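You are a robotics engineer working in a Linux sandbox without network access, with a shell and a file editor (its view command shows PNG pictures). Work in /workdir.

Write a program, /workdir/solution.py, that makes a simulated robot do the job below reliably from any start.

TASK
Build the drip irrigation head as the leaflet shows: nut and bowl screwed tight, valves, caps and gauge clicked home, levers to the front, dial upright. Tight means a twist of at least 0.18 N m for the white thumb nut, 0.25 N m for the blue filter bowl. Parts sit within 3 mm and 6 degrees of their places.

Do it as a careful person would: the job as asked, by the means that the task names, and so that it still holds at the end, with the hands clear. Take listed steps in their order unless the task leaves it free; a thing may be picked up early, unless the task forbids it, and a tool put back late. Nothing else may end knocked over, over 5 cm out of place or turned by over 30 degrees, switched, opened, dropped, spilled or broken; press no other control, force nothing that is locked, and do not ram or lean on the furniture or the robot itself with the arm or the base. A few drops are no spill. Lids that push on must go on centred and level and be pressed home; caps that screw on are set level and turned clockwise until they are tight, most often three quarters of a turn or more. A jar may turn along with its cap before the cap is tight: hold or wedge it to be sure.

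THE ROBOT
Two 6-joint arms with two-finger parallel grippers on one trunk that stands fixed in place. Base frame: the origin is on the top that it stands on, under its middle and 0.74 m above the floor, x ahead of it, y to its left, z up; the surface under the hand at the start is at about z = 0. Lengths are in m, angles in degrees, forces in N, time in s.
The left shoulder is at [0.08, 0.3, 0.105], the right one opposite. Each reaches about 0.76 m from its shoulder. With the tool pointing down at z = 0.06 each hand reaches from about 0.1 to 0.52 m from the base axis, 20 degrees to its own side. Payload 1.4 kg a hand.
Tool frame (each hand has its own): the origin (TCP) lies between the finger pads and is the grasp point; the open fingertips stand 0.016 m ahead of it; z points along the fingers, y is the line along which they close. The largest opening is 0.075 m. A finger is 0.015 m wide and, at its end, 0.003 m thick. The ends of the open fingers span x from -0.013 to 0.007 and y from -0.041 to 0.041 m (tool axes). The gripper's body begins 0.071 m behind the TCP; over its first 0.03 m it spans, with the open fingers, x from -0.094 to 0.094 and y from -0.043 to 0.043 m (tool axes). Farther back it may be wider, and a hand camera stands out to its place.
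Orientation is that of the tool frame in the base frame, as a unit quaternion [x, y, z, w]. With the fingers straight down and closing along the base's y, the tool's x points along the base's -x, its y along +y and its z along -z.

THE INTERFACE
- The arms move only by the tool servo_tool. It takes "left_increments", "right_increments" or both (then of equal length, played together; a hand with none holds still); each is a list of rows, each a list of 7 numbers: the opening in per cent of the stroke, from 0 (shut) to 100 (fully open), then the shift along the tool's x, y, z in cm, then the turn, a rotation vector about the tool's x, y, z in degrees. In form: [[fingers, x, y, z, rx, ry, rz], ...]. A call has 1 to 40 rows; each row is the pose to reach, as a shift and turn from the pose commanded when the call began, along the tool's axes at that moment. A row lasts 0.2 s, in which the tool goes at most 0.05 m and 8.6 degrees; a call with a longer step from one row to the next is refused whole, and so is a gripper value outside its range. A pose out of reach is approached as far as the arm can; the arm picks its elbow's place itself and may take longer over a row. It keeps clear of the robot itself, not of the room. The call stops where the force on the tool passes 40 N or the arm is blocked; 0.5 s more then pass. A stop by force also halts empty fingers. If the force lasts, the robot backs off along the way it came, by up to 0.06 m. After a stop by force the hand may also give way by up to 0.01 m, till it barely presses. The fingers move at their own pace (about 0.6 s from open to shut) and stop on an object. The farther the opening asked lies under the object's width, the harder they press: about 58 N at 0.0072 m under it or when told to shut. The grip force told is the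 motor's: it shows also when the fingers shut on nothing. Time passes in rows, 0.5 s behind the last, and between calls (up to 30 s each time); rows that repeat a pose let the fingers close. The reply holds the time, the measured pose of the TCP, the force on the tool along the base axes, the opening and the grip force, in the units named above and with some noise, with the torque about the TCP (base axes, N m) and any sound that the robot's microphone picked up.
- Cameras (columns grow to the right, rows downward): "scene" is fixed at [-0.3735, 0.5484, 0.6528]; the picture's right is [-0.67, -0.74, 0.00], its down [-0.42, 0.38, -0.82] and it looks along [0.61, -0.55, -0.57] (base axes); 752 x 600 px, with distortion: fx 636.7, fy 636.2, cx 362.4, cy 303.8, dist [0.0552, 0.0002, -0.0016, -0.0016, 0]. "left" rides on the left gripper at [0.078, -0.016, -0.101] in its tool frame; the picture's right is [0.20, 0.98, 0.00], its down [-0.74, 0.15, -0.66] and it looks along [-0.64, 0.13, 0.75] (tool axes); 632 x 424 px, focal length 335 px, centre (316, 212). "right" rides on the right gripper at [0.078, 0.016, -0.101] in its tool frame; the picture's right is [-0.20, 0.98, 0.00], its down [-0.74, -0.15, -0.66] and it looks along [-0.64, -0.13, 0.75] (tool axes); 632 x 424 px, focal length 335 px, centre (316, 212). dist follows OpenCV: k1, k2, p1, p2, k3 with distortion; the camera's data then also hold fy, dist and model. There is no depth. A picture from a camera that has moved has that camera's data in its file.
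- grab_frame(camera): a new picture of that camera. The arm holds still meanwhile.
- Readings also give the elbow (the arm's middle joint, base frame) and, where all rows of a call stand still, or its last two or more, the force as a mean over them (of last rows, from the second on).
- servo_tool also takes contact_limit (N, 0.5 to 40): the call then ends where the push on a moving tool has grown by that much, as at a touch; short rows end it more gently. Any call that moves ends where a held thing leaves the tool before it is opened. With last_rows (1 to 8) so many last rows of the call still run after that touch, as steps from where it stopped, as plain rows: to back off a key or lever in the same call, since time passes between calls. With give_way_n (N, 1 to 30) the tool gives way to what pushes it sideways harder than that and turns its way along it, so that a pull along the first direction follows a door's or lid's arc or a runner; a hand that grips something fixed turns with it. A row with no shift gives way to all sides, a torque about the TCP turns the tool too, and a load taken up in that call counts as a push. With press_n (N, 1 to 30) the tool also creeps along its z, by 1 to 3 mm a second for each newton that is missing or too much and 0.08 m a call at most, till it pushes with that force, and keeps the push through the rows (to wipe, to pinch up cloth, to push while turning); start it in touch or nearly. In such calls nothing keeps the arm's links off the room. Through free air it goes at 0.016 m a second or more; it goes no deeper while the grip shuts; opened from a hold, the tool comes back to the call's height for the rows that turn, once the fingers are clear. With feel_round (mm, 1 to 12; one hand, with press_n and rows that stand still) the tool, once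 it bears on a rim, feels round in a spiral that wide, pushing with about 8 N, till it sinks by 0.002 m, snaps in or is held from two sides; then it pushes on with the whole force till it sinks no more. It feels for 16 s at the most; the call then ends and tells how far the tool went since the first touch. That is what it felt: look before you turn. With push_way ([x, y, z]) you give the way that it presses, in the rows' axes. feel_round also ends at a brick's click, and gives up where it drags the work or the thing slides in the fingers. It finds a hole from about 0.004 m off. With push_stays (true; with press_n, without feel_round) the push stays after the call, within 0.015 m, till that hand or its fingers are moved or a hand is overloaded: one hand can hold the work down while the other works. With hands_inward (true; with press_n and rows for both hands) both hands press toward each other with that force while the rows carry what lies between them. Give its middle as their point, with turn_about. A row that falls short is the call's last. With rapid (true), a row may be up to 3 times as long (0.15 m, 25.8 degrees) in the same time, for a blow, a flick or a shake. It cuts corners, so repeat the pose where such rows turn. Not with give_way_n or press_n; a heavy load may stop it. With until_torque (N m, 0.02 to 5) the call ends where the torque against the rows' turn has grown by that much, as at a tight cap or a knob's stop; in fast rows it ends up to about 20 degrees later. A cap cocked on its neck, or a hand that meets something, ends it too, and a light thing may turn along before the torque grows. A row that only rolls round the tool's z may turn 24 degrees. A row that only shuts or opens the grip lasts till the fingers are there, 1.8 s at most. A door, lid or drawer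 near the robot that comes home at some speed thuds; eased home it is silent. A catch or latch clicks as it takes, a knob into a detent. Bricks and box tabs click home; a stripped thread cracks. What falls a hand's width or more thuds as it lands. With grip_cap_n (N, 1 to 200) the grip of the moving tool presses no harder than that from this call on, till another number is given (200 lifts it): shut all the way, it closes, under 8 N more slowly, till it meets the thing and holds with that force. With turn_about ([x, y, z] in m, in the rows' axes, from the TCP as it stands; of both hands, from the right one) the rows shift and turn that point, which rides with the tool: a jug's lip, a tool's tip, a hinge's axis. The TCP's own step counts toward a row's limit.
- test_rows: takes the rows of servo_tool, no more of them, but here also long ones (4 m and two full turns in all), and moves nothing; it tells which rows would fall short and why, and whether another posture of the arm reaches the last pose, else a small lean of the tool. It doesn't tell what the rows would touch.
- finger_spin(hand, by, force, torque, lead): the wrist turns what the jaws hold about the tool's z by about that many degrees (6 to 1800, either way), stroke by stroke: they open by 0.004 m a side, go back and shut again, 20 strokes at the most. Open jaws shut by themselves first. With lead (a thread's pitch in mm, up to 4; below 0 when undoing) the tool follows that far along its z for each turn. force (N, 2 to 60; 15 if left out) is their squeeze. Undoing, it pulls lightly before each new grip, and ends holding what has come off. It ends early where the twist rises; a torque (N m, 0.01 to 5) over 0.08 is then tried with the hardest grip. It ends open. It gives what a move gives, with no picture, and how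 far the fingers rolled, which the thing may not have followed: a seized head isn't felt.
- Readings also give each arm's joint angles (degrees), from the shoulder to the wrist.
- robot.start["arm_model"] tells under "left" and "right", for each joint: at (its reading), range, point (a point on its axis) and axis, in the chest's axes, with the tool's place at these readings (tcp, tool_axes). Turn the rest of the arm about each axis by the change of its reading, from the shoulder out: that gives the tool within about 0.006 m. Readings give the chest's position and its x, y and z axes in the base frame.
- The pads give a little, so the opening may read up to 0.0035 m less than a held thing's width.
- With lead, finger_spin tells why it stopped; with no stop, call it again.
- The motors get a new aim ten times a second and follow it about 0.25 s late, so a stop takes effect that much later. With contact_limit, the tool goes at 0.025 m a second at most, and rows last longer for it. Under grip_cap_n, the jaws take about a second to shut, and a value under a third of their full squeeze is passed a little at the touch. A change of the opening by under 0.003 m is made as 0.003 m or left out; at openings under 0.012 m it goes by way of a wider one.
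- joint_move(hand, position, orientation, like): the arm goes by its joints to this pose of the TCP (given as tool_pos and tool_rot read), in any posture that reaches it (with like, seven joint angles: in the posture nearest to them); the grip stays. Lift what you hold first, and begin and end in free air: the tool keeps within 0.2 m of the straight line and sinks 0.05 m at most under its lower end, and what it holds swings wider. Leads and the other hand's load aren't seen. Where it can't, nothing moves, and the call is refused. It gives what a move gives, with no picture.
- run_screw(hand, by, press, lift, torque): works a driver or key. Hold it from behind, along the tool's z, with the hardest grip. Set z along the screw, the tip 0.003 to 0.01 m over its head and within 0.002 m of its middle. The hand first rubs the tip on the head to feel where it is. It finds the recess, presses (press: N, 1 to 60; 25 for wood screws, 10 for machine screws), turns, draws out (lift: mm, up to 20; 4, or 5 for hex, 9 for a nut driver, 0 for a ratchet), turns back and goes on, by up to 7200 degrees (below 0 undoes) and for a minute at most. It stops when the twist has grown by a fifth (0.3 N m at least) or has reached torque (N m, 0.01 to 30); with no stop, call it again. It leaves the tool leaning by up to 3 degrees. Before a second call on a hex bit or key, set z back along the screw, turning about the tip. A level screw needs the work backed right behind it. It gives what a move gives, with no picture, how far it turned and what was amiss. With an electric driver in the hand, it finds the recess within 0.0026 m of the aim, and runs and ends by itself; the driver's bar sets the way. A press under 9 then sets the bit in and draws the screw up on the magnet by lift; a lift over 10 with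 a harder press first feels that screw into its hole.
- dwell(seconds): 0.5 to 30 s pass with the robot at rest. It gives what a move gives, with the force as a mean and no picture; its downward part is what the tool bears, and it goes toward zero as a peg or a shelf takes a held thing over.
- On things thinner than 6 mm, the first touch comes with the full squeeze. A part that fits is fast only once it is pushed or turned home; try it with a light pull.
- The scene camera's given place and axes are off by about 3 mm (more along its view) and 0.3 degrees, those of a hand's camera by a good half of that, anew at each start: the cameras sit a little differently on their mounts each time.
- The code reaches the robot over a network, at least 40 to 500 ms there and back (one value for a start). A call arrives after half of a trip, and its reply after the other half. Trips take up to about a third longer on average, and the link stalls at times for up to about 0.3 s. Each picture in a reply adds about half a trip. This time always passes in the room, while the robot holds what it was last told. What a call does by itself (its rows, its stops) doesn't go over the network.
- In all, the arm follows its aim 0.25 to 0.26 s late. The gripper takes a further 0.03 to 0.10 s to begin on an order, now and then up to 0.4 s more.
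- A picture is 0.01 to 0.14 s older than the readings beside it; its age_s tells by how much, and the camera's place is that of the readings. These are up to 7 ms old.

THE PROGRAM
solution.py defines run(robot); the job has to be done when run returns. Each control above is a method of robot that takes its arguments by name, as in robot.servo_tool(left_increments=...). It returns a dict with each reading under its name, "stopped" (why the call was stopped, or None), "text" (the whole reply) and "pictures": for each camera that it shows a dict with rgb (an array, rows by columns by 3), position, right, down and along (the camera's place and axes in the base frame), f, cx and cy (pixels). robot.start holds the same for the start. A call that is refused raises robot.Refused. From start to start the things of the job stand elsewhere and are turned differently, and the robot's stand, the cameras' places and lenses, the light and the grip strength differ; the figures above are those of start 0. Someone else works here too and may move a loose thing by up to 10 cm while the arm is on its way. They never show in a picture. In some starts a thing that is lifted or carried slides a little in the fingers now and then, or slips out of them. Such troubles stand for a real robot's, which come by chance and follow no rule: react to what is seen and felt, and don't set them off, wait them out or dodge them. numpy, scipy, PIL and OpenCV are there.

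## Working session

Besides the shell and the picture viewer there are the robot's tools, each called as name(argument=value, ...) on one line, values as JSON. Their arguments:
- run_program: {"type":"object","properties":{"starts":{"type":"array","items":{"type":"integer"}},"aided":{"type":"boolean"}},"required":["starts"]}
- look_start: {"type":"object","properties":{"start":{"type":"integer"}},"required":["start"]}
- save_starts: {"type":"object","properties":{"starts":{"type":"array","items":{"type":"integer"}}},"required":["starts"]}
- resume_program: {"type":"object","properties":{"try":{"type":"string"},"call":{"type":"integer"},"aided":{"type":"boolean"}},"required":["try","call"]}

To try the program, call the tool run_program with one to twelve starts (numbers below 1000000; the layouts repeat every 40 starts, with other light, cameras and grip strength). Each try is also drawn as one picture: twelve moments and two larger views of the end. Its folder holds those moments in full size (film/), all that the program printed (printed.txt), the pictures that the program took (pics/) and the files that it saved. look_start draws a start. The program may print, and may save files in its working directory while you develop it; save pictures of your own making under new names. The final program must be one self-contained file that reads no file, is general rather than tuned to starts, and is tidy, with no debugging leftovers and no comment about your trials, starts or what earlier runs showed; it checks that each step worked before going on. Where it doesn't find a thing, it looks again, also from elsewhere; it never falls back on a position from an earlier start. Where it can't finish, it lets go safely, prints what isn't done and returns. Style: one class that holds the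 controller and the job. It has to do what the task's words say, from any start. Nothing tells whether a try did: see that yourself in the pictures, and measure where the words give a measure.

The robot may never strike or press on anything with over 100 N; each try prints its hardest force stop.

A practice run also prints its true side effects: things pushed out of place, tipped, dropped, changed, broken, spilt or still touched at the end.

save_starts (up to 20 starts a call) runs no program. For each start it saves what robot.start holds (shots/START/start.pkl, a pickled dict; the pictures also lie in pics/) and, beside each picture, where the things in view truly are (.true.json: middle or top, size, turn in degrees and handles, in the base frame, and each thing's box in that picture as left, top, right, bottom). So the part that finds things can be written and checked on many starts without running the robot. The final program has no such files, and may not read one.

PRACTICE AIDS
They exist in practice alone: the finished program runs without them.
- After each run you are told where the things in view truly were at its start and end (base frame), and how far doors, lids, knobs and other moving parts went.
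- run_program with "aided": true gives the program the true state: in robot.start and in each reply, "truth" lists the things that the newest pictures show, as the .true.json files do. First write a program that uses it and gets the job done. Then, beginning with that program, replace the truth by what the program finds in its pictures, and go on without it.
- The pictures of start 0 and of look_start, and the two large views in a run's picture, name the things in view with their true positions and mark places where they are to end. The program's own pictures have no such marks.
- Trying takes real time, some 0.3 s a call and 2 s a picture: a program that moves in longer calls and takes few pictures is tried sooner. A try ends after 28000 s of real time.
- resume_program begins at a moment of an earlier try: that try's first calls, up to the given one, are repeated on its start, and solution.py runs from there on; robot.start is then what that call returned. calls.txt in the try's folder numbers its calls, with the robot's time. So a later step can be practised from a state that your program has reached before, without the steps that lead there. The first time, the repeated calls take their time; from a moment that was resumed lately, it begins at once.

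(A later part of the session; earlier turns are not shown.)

```bash
cd /workdir && ls && diff -r src src_bak_040; cmp solution.py v/final_040.py && echo same; wc -l solution.py
```

```text
dev
kin.py
mont.py
pics
runs
shots
solution.py
src
src_bak_025
src_bak_026
src_bak_027
src_bak_031
src_bak_032
src_bak_034
src_bak_035
src_bak_037
src_bak_038
src_bak_040
start0
tab.py
v
diff -r src/30_arm.py src_bak_040/30_arm.py
133,134c133,134
<                                               (-4, 3, 3.5, (-17, -7, 3.5)), (-18, 4.5, 5, (-31, -14, 2)),
<                                               (-34, 7.5, 8, (-46, -31, -16, -1)), (-52, 11, 11.5, (-64, -44, -24, -4)))
---
>                                               (-4, 3, 3.5, (-17, -7, 3.5)), (-18, 4.5, 5, (-26, -12, 2)),
>                                               (-34, 7.5, 8, (-36, -18, -1)), (-52, 11, 11.5, (-48, -26, -4)))
same
2453 solution.py
```

```bash
cd /workdir && cat src/50_plan*
```

```text
    # ------------------------------------------------------------ choosing grasps and places

    def make_seats(self):
        """The parts' seats in the leaflet's order.

        Heights are those of a part's foot: where it is to end, where it rests before it is fastened, and where
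        it passes the rims on its way down.
        """
        def add(kind, y, home, loose, rims, fastening=None, thread=None):
            def place(final):
                return make_place(kind, self.bench @ pose([0, y * MM, loose * MM]), np.array(rims) * MM, final,
                                  pushed=final and fastening == "push")

            self.seats.append(SimpleNamespace(kind=kind, pose=self.bench @ pose([0, y * MM, home * MM]), done=False,
                                              part=None, loose=place(False), final=place(True), thread=thread))

        add(RING, FILTER_Y, 50, 68, [])
        for number in range(4):
            add(PACK, FILTER_Y, 72 + 14 * number, 72 + 14 * number, [138, 125])
        add(NUT, FILTER_Y, 128, 135, [138], "screw", SimpleNamespace(pitch=1.2 * MM, grip=9 * MM, twist=0.18))
        add(BOWL, FILTER_Y, 56, 65, [143, 128, 72], "screw", SimpleNamespace(pitch=3 * MM, grip=57 * MM, twist=0.25))
        add(GAUGE, GAUGE_Y, 44, 46, [58], "push")
        add(CAP, FILTER_Y, 155, 158, [167], "push")
        for colour, y in SOCKET_Y.items():
            add(VALVES[colour], y, 44, 46, [58], "push")
        for y in SOCKET_Y.values():
            add(HEAD, y, 100, 102, [112], "push")

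    def free_spots(self, part, reach=0.0):
        """Clear spots on the bench that suit the one arm, the other, or both."""
        spans = [np.arange(low + 0.12, high - 0.1, 0.025) for low, high in BENCH_TOP.T]
        points = apply(self.bench, lattice(*spans, [0]))
        solids = joined(self.fixed_solids(), self.loose_solids(but=part), self.leaflet, self.frame())
        room = np.minimum(distance_to(solids, points + 0.012 * Z, 0.1),
                          distance_to(solids, points + 0.1 * Z, 0.12) - 0.015)
        strain = np.array([(length((points - arm.base)[:, :2]) - 0.29) ** 2 for arm in self.arms])
        spots = []
        for weights in ((1, 0), (0, 1), (1, 1)) * 2:
            best = np.argmin(weights @ strain - 0.6 * room)
            if room[best] > 0.02 + max(part.kind.width / 2, reach):
                spots.append(points[best])
            room = np.where(length(points - points[best]) < 0.08, 0, room)
        return spots

    def spare_places(self, part, lying, drop=0.0):
        """Places to put the part down at, upright or not, to be gripped anew; it is let go that high over them."""
        kind = part.kind
        if kind is RING:
            return [] if lying else [make_place(kind, self.bench @ pose(RING_STAND + 0.002 * Z), drop=drop)]
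        if lying:
            rests = {round(rest[2, 2], 1): rest for rest in kind.rests[::-1] if rest[2, 2] < 0.6}
            return [make_place(kind, pose(spot, about(2, yaw)) @ rest, drop=drop) for rest in rests.values()
                    for spot in self.free_spots(part, 0.55 * kind.height)
                    for yaw in SPINS[::2 if rest[2, 2] > -0.9 else len(SPINS)]]
        stands = apply(self.bench, RACK_HOLES if kind.racked else RACK_TOPS)
        room = distance_to(self.loose_solids(but=part), stands + 0.01 * Z)
        if kind.racked:
            return [make_place(kind, pose(hole), [0.022], drop=drop) for hole in stands[room > 0.012]]
        stands = stands[room > kind.width / 2 + 0.004] if kind is not BOWL else []
        return [make_place(kind, pose(spot), drop=drop) for spot in (*self.free_spots(part), *stands)]

    def grasp_costs(self, arm, part, place, grasps, slant=SLANT):
        """What speaks against holding the part at that place, and just above it, by each of the grasps.

        Fingers that close on a steeper slant than usual stay a little higher, off the bench. A ring that leans is
        best taken on its high side.
        """
        kind, tools = part.kind, (place.pose @ grasps).reshape(-1, 4, 4)
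        costs = np.full(len(tools), np.inf)
        lean = np.arccos(-tools[:, 2, 2].clip(-1, 1))
        chosen = np.nonzero((lean < (26 if place.pushed else 61) * DEG) & (np.abs(tools[:, 2, 1]) < slant))[0]
        tools = shifted(tools, np.outer(np.abs(tools[:, 2, 1]) > SLANT, 0.004 * Z))
        stages = np.array([tools[chosen], shifted(tools[chosen], place.rise * Z)])
        near = room_in_joints(backward(arm.base, stages)).min(0) > -6 * DEG
        chosen, stages = chosen[near], stages[:, near]
        if len(chosen):
            solids = self.obstacles(arm, but=part, parked=True)
            if kind is RING:
                solids = solids[length((solids["centre"] - place.pose[:3, 3])[:, :2]) > 0.01]
            q = self.angles_for(arm, stages)
            spare = room_in_joints(q).min(0)
            rooms = self.rooms(arm, q, solids, min(kind.width + 0.012, STROKE), floor=-0.001)
            rooms = rooms.reshape(q.shape[:2] + (-1,)).min(0)
            rooms[:, FINGERTIP_BALLS:] -= 0.002
            cost = 2 * np.maximum(1 - spare / (7 * DEG), 0) ** 2 + 0.3 * (np.maximum(1 - rooms / 0.012, 0) ** 2).sum(1)
            cost += 10 * np.maximum(1 - rooms[:, -1] / GUARD_ROOM, 0) ** 2
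            cost += (lean[chosen] / ((14 if place.pushed else 40) * DEG)) ** 2
            if kind is RING and place.pose[2, 2] < 0.99:
                cost += 4 - 4 * (stages[0, :, :2, 3] - place.pose[:2, 3]) @ unit(-place.pose[:2, 2]) / 0.026
            else:
                cost += (tools[chosen, 2, 1] / 0.15) ** 2
            cost += 0.15 * (q[0, :, 5] / (90 * DEG)) ** 2 + (length(stages[0, :, :2, 3] - arm.base[:2]) / 0.45) ** 4
            for failed in self.failed:
                away = twist_between(failed, stages[0])
                cost += 3 * np.exp(-(length(away[:, :3]) / 0.025) ** 2 - (length(away[:, 3:]) / (20 * DEG)) ** 2)
            if kind is RING and place.final:
                outward = unit((place.pose[:3, 3] - arm.base) * [1, 1, 0])
                cost += 1 + (stages[0, :, :3, 3] - place.pose[:3, 3]) @ outward / 0.026
            lack = np.max([-3 * rooms[:, :FINGERTIP_BALLS].min(1) / MM, -rooms.min(1) / MM, 6 * (1 - spare / DEG)], 0)
            lack = np.maximum(lack, 0)
            costs[chosen] = np.where(lack < 4.5, cost + 3 * np.minimum(lack, 1) + 3 * lack, np.inf)
        return costs.reshape(grasps.shape[:-2])

    def on_stand(self, ring):
        """Whether the ring lies level on its stand, where alone it can be gripped as the way over the spindle needs."""
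        return length(ring.pose[:3, 3] - apply(self.bench, RING_STAND)) < 0.007 and ring.pose[2, 2] > 0.99

    @staticmethod
    def on_seat(part, seat):
        """Whether the part has come to rest over the seat, be it properly or caught on a rim."""
        return length((part.pose - seat.pose)[:2, 3]) < 0.015 and part.pose[2, 3] > seat.pose[2, 3] - 0.005

    def turn_away(self, arm, tools, settled):
        """What it costs to bring the hand round to those poses; more so once it has had its look."""
        turned = length(twist_between(self.tool_of(arm), tools.reshape(-1, 4, 4))[:, 3:]).reshape(tools.shape[:-2])
        if arm is not self.busy:
            return 0 * turned + (3 if settled else 0.8)
        return np.minimum(turned / (30 * DEG), 3) if settled else 0.1 * turned

    def plan(self, part, seat, settled=False):
        """The arm and the grasp with which the part's cheapest way to its seat begins.

        Each of the places that it may pass through gets the cost from there on, for each turn of the part.
        """
        kind = part.kind
        grasps, own = self.grasps[kind.name]
        here = make_place(kind, part.pose, seat.loose.rims if self.on_seat(part, seat) else ())
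        slant = 0.51 if kind is RING or abs(part.pose[2, 2]) < 0.6 else SLANT
        first = np.array([self.grasp_costs(arm, part, here, grasps, slant) + own
                          + self.turn_away(arm, part.pose @ grasps, settled) for arm in self.arms])
        places = [] if kind is RING and not self.on_stand(part) else [seat.final]
        tables, total, to_go = [], first + np.inf, None
        for enough, *spares in ((9,), (15, False), (24, True), (0, True, 0.006)) if np.isfinite(first.min()) else ():
            if spares:
                places = places + self.spare_places(part, *spares)
            tables += [[self.grasp_costs(arm, part, place, grasps) for arm in self.arms]
                       for place in places[len(tables):]]
            if not places:
                continue
            turned = np.stack([np.roll(tables, -spin, 2) for spin in range(len(SPINS))], 1)
            barred = np.array([place.barred for place in places])
            final = np.array([[place.final] for place in places])
            to_go = barred + np.where(final, 0, 9 if kind is RING else np.inf)
            for _ in range(4):
                onward = (turned + to_go[..., None, None, None]).min((0, 1))
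                again = barred + 4 + (turned + own + onward).min((2, 3, 4))
                to_go = np.where(final, to_go, np.minimum(to_go, again))
            if kind is GAUGE and not part.turn_known:
                onward = (turned + np.where(final, np.inf, to_go)[..., None, None, None]).min((0, 1))
            total = first + onward
            if total.min() < first.min() + enough:
                break
        side, spin, tilt = np.unravel_index(total.argmin(), total.shape)
        return SimpleNamespace(cost=total.min(), arm=self.arms[side], grasp=grasps[spin, tilt],
                               places=places, to_go=to_go, rise=max(here.rise, 0.03))

    def send_aside(self, part, drop=0.0):
        """Changes the plan for a held part: it is put down next, or let go that high, if need be where it lay."""
        places = self.spare_places(part, False, drop) + self.spare_places(part, True, drop)
        to_go = [place.barred + 3 * (abs(place.pose[2, 2]) < 0.9) + 3 * part.troubles * len(place.rims)
                 for place in places]
        if lowest_point(placed(part.kind.shape, part.pose)) < 0.003:
            places.append(make_place(part.kind, part.pose, drop=drop))
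            to_go.append(places[-1].barred + 12)
        part.plan = SimpleNamespace(places=places, to_go=np.array(to_go))

    def choose_place(self, arm, settled):
        """The best place for the load as it sits in the fingers, and the pose that it is to rest at."""
        load = arm.load
        grasps = pose(axes=about(2, SPINS)) @ inverse(load.grasp)
        for drop in (None, 0, 0.004, 0.008, 0.012):
            if drop is not None:
                self.send_aside(load, drop)
            places = load.plan.places
            costs = load.plan.to_go + [self.grasp_costs(arm, load, place, grasps)
                                       + self.turn_away(arm, place.pose @ grasps, settled) for place in places]
            if load.kind is GAUGE and not load.turn_known:
                costs[[place.final for place in places]] = np.inf
            if np.isfinite(costs).any():
                number, spin = np.unravel_index(costs.argmin(), costs.shape)
                return places[number], places[number].pose @ pose(axes=about(2, SPINS[spin]))
        raise Trouble("the %s cannot be put anywhere as it is held" % load.kind.name)
```

```bash
cd /workdir && cat src/30_arm.py
```

```text
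# ---------------------------------------------------------------- the arms

JOINT_AXES = (2, 1, 1, 1, 0, 2)
LINKS = np.array([[20, 0, 0], [0, 0, 264], [-60, 0, 245], [0, 0, 74], [0, 0, 0], [44, 0, 166.3]]) * MM
LOWEST = np.array([-120, -80, 14, -87, -85, -117]) * DEG
HIGHEST = np.array([120, 110, 172, 87, 85, 117]) * DEG
EASY_RANGE = np.array([[-116, -42, 35, -83, -81, -113], [116, 106, 168, 83, 81, 113]]) * DEG
STIFFNESS = np.array([80, 80, 80, 10, 10, 10.0])
FRICTION = np.array([0.35, 0.9, 0.85, 0.65, 0.6, 0.55]) * DEG
RUN_UP = np.array([0.6, 1.0, 1.0, 1.0, 0.8, 0.8]) * DEG
BACKLASH = 0.15 * DEG
FLEX = 0.3 * MM
STROKE = 0.075
PADS = np.array([0, 0, 8]) * MM
TIPS = np.array([0, 0, 13.3]) * MM
FINGERTIP_BALLS = 18
GUARD_ROOM = 0.013
SLANT = 0.3
SPINS = np.arange(0, 360, 15) * DEG
SEEK = np.vstack([np.zeros((2, 3)), 0.002 * heading(np.arange(5) * 144 * DEG)])
UNITS = np.r_[[MM] * 3, [DEG] * 3]  # dev

# How far the truth may lie from the readings: the joints' zeros, sag, play and scale, then the places of
# the arm's foot and of its camera. What they leave unexplained changes from posture to posture.
ERROR_SPREAD = np.r_[np.array([1.2, 1.5, 1.5, 2.5, 2.5, 3]) * DEG, np.array([0.01, 0.1, 0.1, 0.4, 0.4, 0.4]) * DEG,
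                     np.full(6, 0.15 * DEG), np.full(6, 0.002), np.array([8, 8, 4]) * MM, np.array([0.7, 0.7, 1]) * DEG,
                     np.full(3, 1.7 * MM), np.full(3, 0.2 * DEG)]
UNEXPLAINED = spread([0.5 * MM] * 3, [0.12 * DEG] * 3)


def forward(base, q):
    """Tool poses for the joint angles, with a point on each joint's axis and its direction."""
    point, axes, points, ways = np.broadcast_to(base, q.shape[:-1] + (3,)), np.eye(3), [], []
    for joint, axis in enumerate(JOINT_AXES):
        axes = axes @ about(axis, q[..., joint])
        points.append(point)
        ways.append(axes[..., axis])
        point = point + axes @ LINKS[joint]
    return pose(point, axes), np.stack(points, -2), np.stack(ways, -2)


def backward(base, tool):
    """Joint angles for tool poses, elbow up. A pose out of reach gives a stretched arm."""
    axes = tool[..., :3, :3]
    wrist = tool[..., :3, 3] - axes @ LINKS[5] - base
    yaw = np.arctan2(wrist[..., 1], wrist[..., 0])
    local = about(2, -yaw) @ axes
    pitch = np.arctan2(local[..., 0, 2], local[..., 2, 2]) % (2 * np.pi)
    out = length(wrist[..., :2]) - LINKS[0, 0] - LINKS[3, 2] * np.sin(pitch)
    up = wrist[..., 2] - LINKS[3, 2] * np.cos(pitch)
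    upper, fore = length(LINKS[1:3])
    bend = np.arccos(np.clip((out ** 2 + up ** 2 - upper ** 2 - fore ** 2) / (2 * upper * fore), -1, 1))
    shoulder = np.arctan2(out, up) - np.arctan2(fore * np.sin(bend), upper + fore * np.cos(bend))
    elbow = bend - np.arctan2(LINKS[2, 0], LINKS[2, 2])
    return np.stack([yaw, shoulder, elbow, pitch - shoulder - elbow, -np.arcsin(np.clip(local[..., 1, 2], -1, 1)),
                     np.arctan2(local[..., 1, 0], local[..., 1, 1])], -1)


def jacobian(base, q, pivot=None):
    """Twist about the pivot, or about the tool, that a turn of each joint makes."""
    tool, points, ways = forward(base, q)
    pivot = tool[..., :3, 3] if pivot is None else pivot
    return np.swapaxes(np.concatenate([np.cross(ways, pivot[..., None, :] - points), ways], -1), -1, -2)


def raised(q, angle):
    """The posture with the shoulder turned up by that angle, and no joint near the end of its range."""
    return np.clip(q - angle * np.eye(6)[1], *EASY_RANGE)


def parked_posture(arm, swing=55 * DEG):
    return np.array([swing * arm.side, -20 * DEG, 100 * DEG, 70 * DEG, 0, 0])


def room_in_joints(q):
    """Angle that is left to the nearest end of a joint's range."""
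    return np.minimum(q - LOWEST, HIGHEST - q).min(-1) - np.maximum(35 * DEG - q[..., 2], 0)


def error_causes(q, play):
    """What each joint's error grows with: nothing, its load, its last way of turning and its angle."""
    tool, points, ways = forward(np.zeros(3), q)
    centres = np.stack([points[..., 1, :], points[..., 1:3, :].mean(-2), points[..., 2:4, :].mean(-2),
                        points[..., 3, :], points[..., 4, :], points[..., 5, :] + 0.07 * tool[..., :3, 2]], -2)
    masses = np.array([0, 1.5, 1.0, 0.45, 0.4, 0.7])[:, None]
    beyond = np.cumsum((masses * centres)[..., ::-1, :], -2)[..., ::-1, :] - np.cumsum(masses[::-1], 0)[::-1] * points
    load = (np.cross(beyond, -9.81 * Z) * ways).sum(-1)
    return np.stack([np.ones_like(q), load, play + 0 * q, q - np.array([0, 30, 90, 50, 0, 0]) * DEG], -2)


def true_angles(errors, q, play):
    return q + (errors[:24].reshape(4, 6) * error_causes(q, play)).sum(-2)


def camera_model(arm, q, play, pivot):
    """Camera poses by the arm's error model, and the twist about the pivot that each error adds."""
    angles = true_angles(arm.errors, q, play)
    tool = motion(arm.base, arm.errors[24:30]) @ forward(arm.base, angles)[0]
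    camera = tool @ nudged(arm.mount, arm.errors[30:])
    by_joint = jacobian(arm.base, angles, pivot)[..., None, :] * error_causes(q, play)[..., None, :, :]
    slopes = [by_joint.reshape(q.shape[:-1] + (6, 24))]
    for origin, axes in ((arm.base, np.eye(3) + 0 * tool[..., :3, :3]), (camera[..., :3, 3], tool[..., :3, :3])):
        swing = np.cross(axes, (pivot - origin)[..., None], axis=-2)
        slopes += [np.concatenate([axes, 0 * axes], -2), np.concatenate([swing, axes], -2)]
    return camera, np.concatenate(slopes, -1)


def calibrate(arm):
    """Fits the arm's error model to all that its camera has seen of the fixtures."""
    q, play, pivot, guess, information, pull = (np.array(column) for column in zip(*arm.sightings))
    blur = np.linalg.inv(np.eye(6) + information @ UNEXPLAINED)
    weight, prior = blur @ information, np.diag(ERROR_SPREAD ** -2.0)
    for _ in range(3):
        camera, slopes = camera_model(arm, q, play, pivot)
        drift = twist_between(pose(pivot), camera @ inverse(guess) @ pose(pivot))
        left = pull - np.einsum("nij,nj->ni", information, drift)
        force = np.einsum("nij,nj->ni", blur, left)
        strain = np.einsum("ni,nij,nj->n", force, np.linalg.pinv(weight, 1e-9), force)
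        trust = 1 / (1 + strain / 30) if len(q) > 3 else np.ones(len(q))
        trust[-1] = max(trust[-1], 0.3)
        arm.doubt = np.linalg.inv(prior + np.einsum("n,nia,nij,njb->ab", trust, slopes, weight, slopes, optimize=True))
        step = arm.doubt @ (np.einsum("n,nia,ni->a", trust, slopes, force) - prior @ arm.errors)
        arm.errors = arm.errors + step
    rest = np.linalg.solve(information[-1] + np.linalg.inv(UNEXPLAINED), left[-1] - information[-1] @ slopes[-1] @ step)
    arm.local = SimpleNamespace(q=q[-1], pivot=pivot[-1], twist=rest)


def hand_balls(gap, side):
    """Balls (x, y, z and radius, in the tool frame) that cover the fingers, the gripper and its camera."""
    finger = [(x, y, z, r) for z, y, r, xs in ((12.5, 1.5, 1.5, (-5, 0, 5.5)), (5, 2, 2.5, (-10, -3, 4.5)),
                                              (-4, 3, 3.5, (-17, -7, 3.5)), (-18, 4.5, 5, (-31, -14, 2)),
                                              (-34, 7.5, 8, (-46, -31, -16, -1)), (-52, 11, 11.5, (-64, -44, -24, -4)))
              for x in xs]
    balls = [(x, sign * (y + gap / 2 / MM), z, r) for x, y, z, r in finger for sign in (-1, 1)]
    balls += [(x, y, -82, 16) for x in (-79, -47, -14) for y in (-28, 0, 28)]
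    balls += [(-95, y, -68, 10) for y in (-36, -12, 12, 36)]
    balls += [(-44, 0, z, 36) for z in (-110, -140)]
    balls += [(80, -16 * side, -104, 21), (48, -11 * side, -108, 12), (20, -6 * side, -108, 12)]
    return np.array(balls) * MM


def link_balls(points):
    """Centres and radii of balls that cover the arm from its upper link to its wrist."""
    shares = ((1, 0.7, 42), (2, 0, 52), (2, 0.33, 45), (2, 0.66, 40), (3, 0, 46), (4, 0, 58))
    centres = [points[..., k, :] + share * (points[..., k + 1, :] - points[..., k, :]) for k, share, _ in shares]
    return np.stack(centres, -2), np.array([radius for _, _, radius in shares]) * MM


def guard_room(arm, other, q, gap):
    """How far the postures lie from those that the robot refuses, as it keeps clear of itself in a coarse way."""
    tools, points, _ = forward(arm.base, q)
    half = gap / 2 / MM
    pairs = ((-8, half - 2.5, -14, 43), (-3, half + 14.5, -61, 39), (-58, 33, -64, 58))
    hand = [(x, sign * y, z, r) for x, y, z, r in pairs for sign in (-1, 1)]
    hand = np.array(hand + [(83, -19 * arm.side, -116, 40)]) * MM
    centres = np.concatenate([apply(tools, hand[:, :3]), points[:, 3:5], points[:, 2:4].mean(1, keepdims=True)], 1)
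    foot = block((-13, 13), (-83, 83), (-50, 50), "black")
    feet = joined(*[placed(foot, pose(one.base * [1, 1, 0])) for one in (arm, other)])
    parked = forward(other.base, parked_posture(other))[1]
    room = np.min([distance_to(feet, centres.reshape(-1, 3), 0.13).reshape(len(q), -1),
                   distance_to_line(0 * Z, 0.03 * Z, centres) - 0.027,
                   distance_to_line(0.07 * Z, 0.75 * Z - 0.3 * X, centres) - 0.012,
                   distance_to_line(parked[1], parked[2], centres) - 0.032,
                   distance_to_line(parked[2], parked[4], centres) - 0.08], 0) - np.r_[hand[:, 3], 0.06, 0.079, 0.06]
    own = distance_to_line(points[:, 1], points[:, 2], centres[:, :len(hand)]) - 0.021 - hand[:, 3]
    wrist_out = ((points[:, 4] - arm.base) * heading(q[:, 0])).sum(1)
    return np.min([room.min(1), own.min(1), wrist_out - 0.05], 0) - 0.002


def hull_planes(points):
    planes = ConvexHull(np.array(points) * MM).equations
    return planes[np.unique(planes.round(4), axis=0, return_index=True)[1]]


def hand_screens(tool, gap):
    """The fingers and their carriage as convex sets of planes: what they hide from the hand's camera."""
    levels = ((17.5, (-8, 9), 4.5), (-12, (-31, 9), 9), (-55, (-62, 9), 26), (-72, (-62, 9), 28))
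    screens = [hull_planes([(x, y, z) for x in (-95, 8) for y in (-75, 75) for z in (-61, -92)])]
    for sign in (-1, 1):
        for section in (levels[:2], levels[1:]):
            screens.append(hull_planes([(x, sign * (gap / 2 / MM + y), z)
                                        for z, xs, thick in section for x in xs for y in (-1.5, thick)]))
    return [planes @ inverse(tool) for planes in screens]


def load_balls(kind, grasp):
    heights = np.arange(0.003, kind.height, 0.015)
    radius = kind.shape["half"][:, :2].max()
    return np.c_[apply(grasp, np.outer(heights, Z)), np.full(len(heights), max(radius, 0.014))]


def grasps_of(kind):
    """Tool poses in the part's frame, by their turn about its axis and their tilt, and what speaks against each.

    The fingers close across the part's axis, or on the ends of a short part. The ring is taken by its wall,
    with either finger inside.
    """
    if kind is RING:
        sides = pose(np.outer([1, -1], 0.026 * Y) - TIPS)
        return pose(0.004 * Z, about(2, SPINS) @ about(1, np.pi))[:, None] @ sides, np.zeros((len(SPINS), 2))
    spin, tilt = lattice(SPINS, np.arange(-175, 181, 5) * DEG).T
    beyond = 0.0015 + 0.006 * np.abs(np.cos(tilt)) + 0.007 * np.abs(np.sin(tilt))
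    height = np.where(np.cos(tilt) >= 0, np.maximum(kind.grip, kind.free[0] + beyond),
                      np.minimum(kind.grip, kind.free[1] - beyond))
    tools = pose(np.outer(height, Z), about(2, spin) @ about(1, np.pi - tilt)) @ pose(-PADS)
    balls = hand_balls(kind.width + 0.008, 0)
    room = distance_to(kind.shape, apply(tools, balls[:, :3]).reshape(-1, 3)).reshape(len(tools), -1) - balls[:, 3]
    costs = np.where(room.min(1) > 0, 2 * np.maximum(1 - room.min(1) / 0.003, 0), np.inf)
    costs += 1.5 * kind.lever * (1 - np.cos(spin))
    tools, costs = tools.reshape(len(SPINS), -1, 4, 4), costs.reshape(len(SPINS), -1)
    if kind.height > 0.04:
        return tools, costs
    endwise = pose(kind.middle, about(2, SPINS)[:, None] @ about(0, np.array([-90, 90]) * DEG)) @ pose(-PADS)
    return np.concatenate([tools, endwise], 1), np.c_[costs, np.full((len(SPINS), 2), 3.0)]


def span_of(kind, grasp):
    """How thick the part is between the fingers."""
    return kind.height if abs(grasp[2, 1]) > 0.7 and kind is not RING else kind.width


def opening_for(kind, grasp):
    return 0.022 if kind is RING else min(span_of(kind, grasp) + 0.014, STROKE)


def centred(kind, held):
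    """A part's pose in the tool frame once the closing fingers have lined it up."""
    if kind is RING:
        return shifted(held, (np.sign(held[1, 3]) * 0.0265 - held[1, 3]) * Y)
    axis = held[:3, 2]
    endwise = abs(axis[1]) > 0.7
    aligned = unit(axis * ([0, 1, 0] if endwise else [1, 0, 1]))
    pinched = held[:3, 3] + axis * (kind.height / 2 if endwise else (PADS - held[:3, 3]) @ axis)
    return motion(pinched, np.r_[-pinched[1] * Y, np.cross(axis, aligned)]) @ held


def make_place(kind, p, rims=(), final=False, pushed=False, drop=0.0):
    """Where a part can rest, with the heights of the rims that it passes on the way and the turns it may not have."""
    fits = np.array([lowest_point(placed(kind.shape, p @ pose(axes=about(2, spin)))) > -0.002 for spin in SPINS])
    if final and kind.turns:
        fits = np.arange(len(SPINS)) % (len(SPINS) // kind.turns) == 0
    return SimpleNamespace(kind=kind, pose=shifted(p, drop * Z), rims=list(rims), final=final, pushed=pushed,
                           barred=np.where(fits, 0.5 * drop / MM, np.inf),
                           rise=max([0.02] + [rim + 0.008 - p[2, 3] for rim in rims]))
```

```bash
cd /workdir && cat dev/plan_test.py; echo ------; cat dev/pushroom.py; echo -----; cat dev/jam.py; echo ----; cat dev/e13.py; cat dev/x_dev.py | head -60
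```

```text
"""offline: plans every step of a layout from the true start poses"""
from data import *
import time
class R:
    def note(self,*a,**k): pass
def tilt(p): return np.degrees(np.arccos(np.clip(p[2,2],-1,1)))
def setup(s):
    r=R(); r.start=pickle.load(open(f'/workdir/shots/{s}/start.pkl','rb')); A=Assembler(r); A.bench=pose(origin(s)); A.make_seats()
    lf=[t for t in truth(s) if 'leaflet' in t['name']]
    if lf:
        yaw=(lf[0]['yaw']+90)*DEG; A.leaflet=placed(LEAFLET,pose(np.array(lf[0]['centre'])*[1,1,0]-0.096*heading(yaw),about(2,yaw)))
    T=[]
    for t in truth(s):
        if kind_of(t) and not any(u['name']==t['name'] and length(np.array(u['centre'])-t['centre'])<0.012 for u in T): T.append(t)
    for t in T:
        k=kind_of(t); p=true_pose(t,k)
        if t['tilt']>20:
            rest=min(k.rests,key=lambda r:abs(tilt(r)-t['tilt'])); yaw=t['yaw']+(180 if k is HEAD else 90 if 'valve' in k.name else 0)
            p=pose(np.array(t['centre'])*[1,1,0],about(2,yaw*DEG))@rest
        A.parts.append(SimpleNamespace(kind=k,pose=p,fitted=False,quality=2,turn_known=True))
    for arm in A.arms: arm.q=parked_posture(arm)
    return A
def simulate(A,s,verbose=False):
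    out=[]
    for seat in A.seats:
        c=A.loose_parts(seat.kind); w=seat.kind.name.split()[0][:4]
        if not c:
            A.parts.append(SimpleNamespace(kind=seat.kind,pose=seat.pose,fitted=True)); seat.done=True; out.append(w+':?'); continue
        part=min(c,key=lambda p:A.plan(p,seat).cost) if len(c)>1 else c[0]; txt=''; c0=None
        for hop in range(5):
            pl=A.plan(part,seat); c0=pl.cost if c0 is None else c0
            if not np.isfinite(pl.cost): txt+='FAIL(t%.0f at %s)'%(tilt(part.pose),part.pose[:2,3].round(2)); break
            arm=pl.arm; A.busy=arm; part.grasp=inverse(pl.grasp); A.forget(part); arm.load=part
            place,target=(setattr(part,"plan",pl),A.choose_place(arm,False))[1]; arm.load=None; A.parts.append(part)
            txt+=arm.name[0].upper()+('' if place.final else 's' if place is seat.loose else 'r' if place.rims else 'b' if tilt(target)<5 else 'l')
            if verbose: print(w,arm.name,'lean %.0f -> %.0f'%(180-tilt(part.pose@pl.grasp),180-tilt(target@pl.grasp)),'cost %.1f'%pl.cost,target[:3,3].round(3))
            part.pose=target
            if place.final: break
        if seat.thread:
            try: a,tl=A.best_stroke(part,seat); txt+='*%s%d'%(a.name[0],len(tl))
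            except Trouble: txt+='NOSTROKE'
        if len(txt)>1 or c0>9: out.append('%s:%s(%.0f)'%(w,txt,c0))
        part.pose=seat.pose; part.fitted=True; seat.done=True
    return ' '.join(o for o in out if not o.endswith('?'))
if __name__=='__main__':
    for s in map(int,sys.argv[1:]):
        t=time.time(); A=setup(s); n=len(A.parts); print(s,n,simulate(A,s,len(sys.argv)==2),'%.0fs'%(time.time()-t),flush=True)
------
from ov import *
rows=[]
for run in sorted(glob.glob('/workdir/runs/03[0-46]_start*')+glob.glob('/workdir/runs/042_start*')+glob.glob('/workdir/runs/04[3-9]_start*')):
    if not os.path.exists(run+'/log.pkl'): continue
    L=pickle.load(open(run+'/log.pkl','rb')); look=None; best=None
    def flush():
        global best
        if best: rows.append(best)
        best=None
    for n,k,r in L:
        if n=='note:look':
            flush(); look=k if k['load'] else None
        elif n=='servo_tool' and look is not None and 't' in r and look['arm']+'_increments' in k:
            a=look['arm']; F=np.array(r[a+'_ft_force']); T=np.array(r[a+'_wrist_torque'])
            kind=KN[look['load'][0]]
            if F[2]>12 and (best is None or F[2]>best['F'][2]):
                P=look['tool']@look['load'][1]; loc=apply(inverse(look['bench']),P[:3,3])
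                if abs(loc[0])>0.01: continue
                z={'gauge':44,'cap':155,'head':100}.get(kind.name,44 if kind.lever else None)
                if z is None: continue
                tgt=turned_like(pose(P[:3,3]*[1,1,0]+z*MM*Z),P); tool=tgt@inverse(look['load'][1])
                solids=joined(placed(FIXTURES,look['bench']),*[placed(KN[x].shape,p) for x,p,ft in look['parts'] if ft])
                hb=hand_balls(look['gap'],1 if a=='left' else -1); room=distance_to(solids,apply(tool,hb[:,:3]))-hb[:,3]; j=FINGERTIP_BALLS+room[FINGERTIP_BALLS:].argmin()
                best=dict(run=os.path.basename(run),t=r['t'],kind=kind.name,F=F,T=T,room=room[j]/MM,ball=(hb[j]/MM).round(0),tip=room[:FINGERTIP_BALLS].min()/MM,lean=angle_between(tool[:3,2],-Z)/DEG,snap=False)
            if best is not None and 'snap' in str(r.get('heard')): best['snap']=True
    flush()
rows.sort(key=lambda r:r['room']); print(len(rows))
for r in rows[:int(sys.argv[1])]: print(r['run'],int(r['t']),r['kind'],'room %.1f'%r['room'],r['ball'],'lean %.0f F %.0f arm %.0f'%(r['lean'],r['F'][2],length(r['T'][:2])/r['F'][2]*1000),r['snap'])
print('big lever:')
for r in rows[int(sys.argv[1]):]:
    if length(r['T'][:2])/r['F'][2]>0.04: print(r['run'],int(r['t']),r['kind'],'room %.1f'%r['room'],r['ball'],'tip %.0f lean %.0f F %.0f arm %.0f'%(r['tip'],r['lean'],r['F'][2],length(r['T'][:2])/r['F'][2]*1000),r['snap'])
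-----
from state import *
run=sys.argv[1]; t0,t1=map(float,sys.argv[2].split('-'))
pics,L=runpics('/workdir/runs/'+run)
f=[p for p in pics if p[2]['t']<=t0][-1][0]; pic=int(os.path.basename(f).split('_')[0]); A,arm,v=restore(run,pic); print(pic)
for n,k,r in L:
    if n=='servo_tool' and t0<=r.get('t',0)<=t1:
        A.read(r); T=A.tool_of(arm); rooms=A.rooms(arm,arm.q,A.fixed_solids(),arm.gap)[0]; j=np.argsort(rooms)[:3]
        hb=hand_balls(arm.gap,arm.side)
        print(r['t'],'F',r[arm.name+'_ft_force'],'T',r[arm.name+'_wrist_torque'],'foot',(apply(inverse(A.bench),A.foot_of(arm))/MM).round(1),'z',T[:3,2].round(2),'y',T[:3,1].round(2),[(int(i),round(rooms[i]/MM,1),(hb[i]/MM).round(0).tolist() if i<len(hb) else '') for i in j[:2]])
        top=apply(A.bench,np.array([[0,FILTER_Y,167]])*MM); print('      nipple top in tool',(apply(inverse(T),top)/MM).round(1))
----
def go(robot):
    import time; t0=time.process_time(); w0=time.time()
    A=Assembler(robot)
    class Out(Exception): pass
    read=A.read
    def capped(reply):
        if reply.get('t',0)>CAP_T: raise Out()
        return read(reply)
    A.read=capped
    try:
        A.prepare(); print('prepared',clock(A),[p.kind.name for p in A.parts])
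        for seat in A.seats:
            print('==',seat.kind.name,'t %.0f cpu %.0f wall %.0f'%(clock(A),time.process_time()-t0,time.time()-w0))
            t1=clock(A); A.failed,A.places_used,A.last_seen,A.fallen=[],[],None,None
            if not A.persist(lambda:A.advance(seat),lambda:seat.done or clock(A)-t1>(520 if seat.thread else 330),5) or not seat.done:
                print('GAVE UP',seat.kind.name); A.clear_away()
                if seat.kind in (NUT,BOWL) or A.busy.load is not None: break
                seat.done=True
            robot.save()
        print('== end t %.0f cpu %.0f wall %.0f'%(clock(A),time.process_time()-t0,time.time()-w0))
        A.clear_away()
    except Out: print('OUT OF TIME')
    except Exception:
        import traceback; print('CRASH',traceback.format_exc())
CAP_T=2400
KIND_OF={'ring':RING,'pack':PACK,'nut':NUT,'cap':CAP,'bowl':BOWL,'gauge':GAUGE,'head':HEAD}
def kind_of(t):
    w=t['name'].split(); return VALVES[w[0]] if w[-1]=='valve' else KIND_OF.get(w[-1])
def true_origin(A):
    c=[t for t in A.robot.start['truth'] if 'ring' in t['name']]
    if c: return np.array([c[0]['centre'][0]+0.02,c[0]['centre'][1]-0.29,0])
    if not hasattr(A,'origin0'):
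        c=[t for t in (A.truth or []) if 'ring' in t['name']]
        if not c: return A.bench[:3,3]
        A.origin0=np.array([c[0]['centre'][0]+0.02,c[0]['centre'][1]-0.29,0])
    return A.origin0
def versus(A,kind,p):
    if not A.truth or not A.robot.start.get('truth'): return ''
    c=[t for t in A.truth if kind_of(t) is kind]
    if not c: return '| -'
    mid=apply(pose(true_origin(A))@inverse(A.bench)@p,kind.middle+[-0.008*kind.lever,0,0])
    t=min(c,key=lambda t:length(mid-t['centre']))
    return '| T d=%s yaw %.0f tilt %.0f z %.0f'%(((t['centre']-mid)/MM).round(0),t['yaw'],t['tilt'],t['foot_top_z'][0]/MM)
def clock(A): return [r['t'] for n,k,r in A.robot.log if 't' in r][-1]
```

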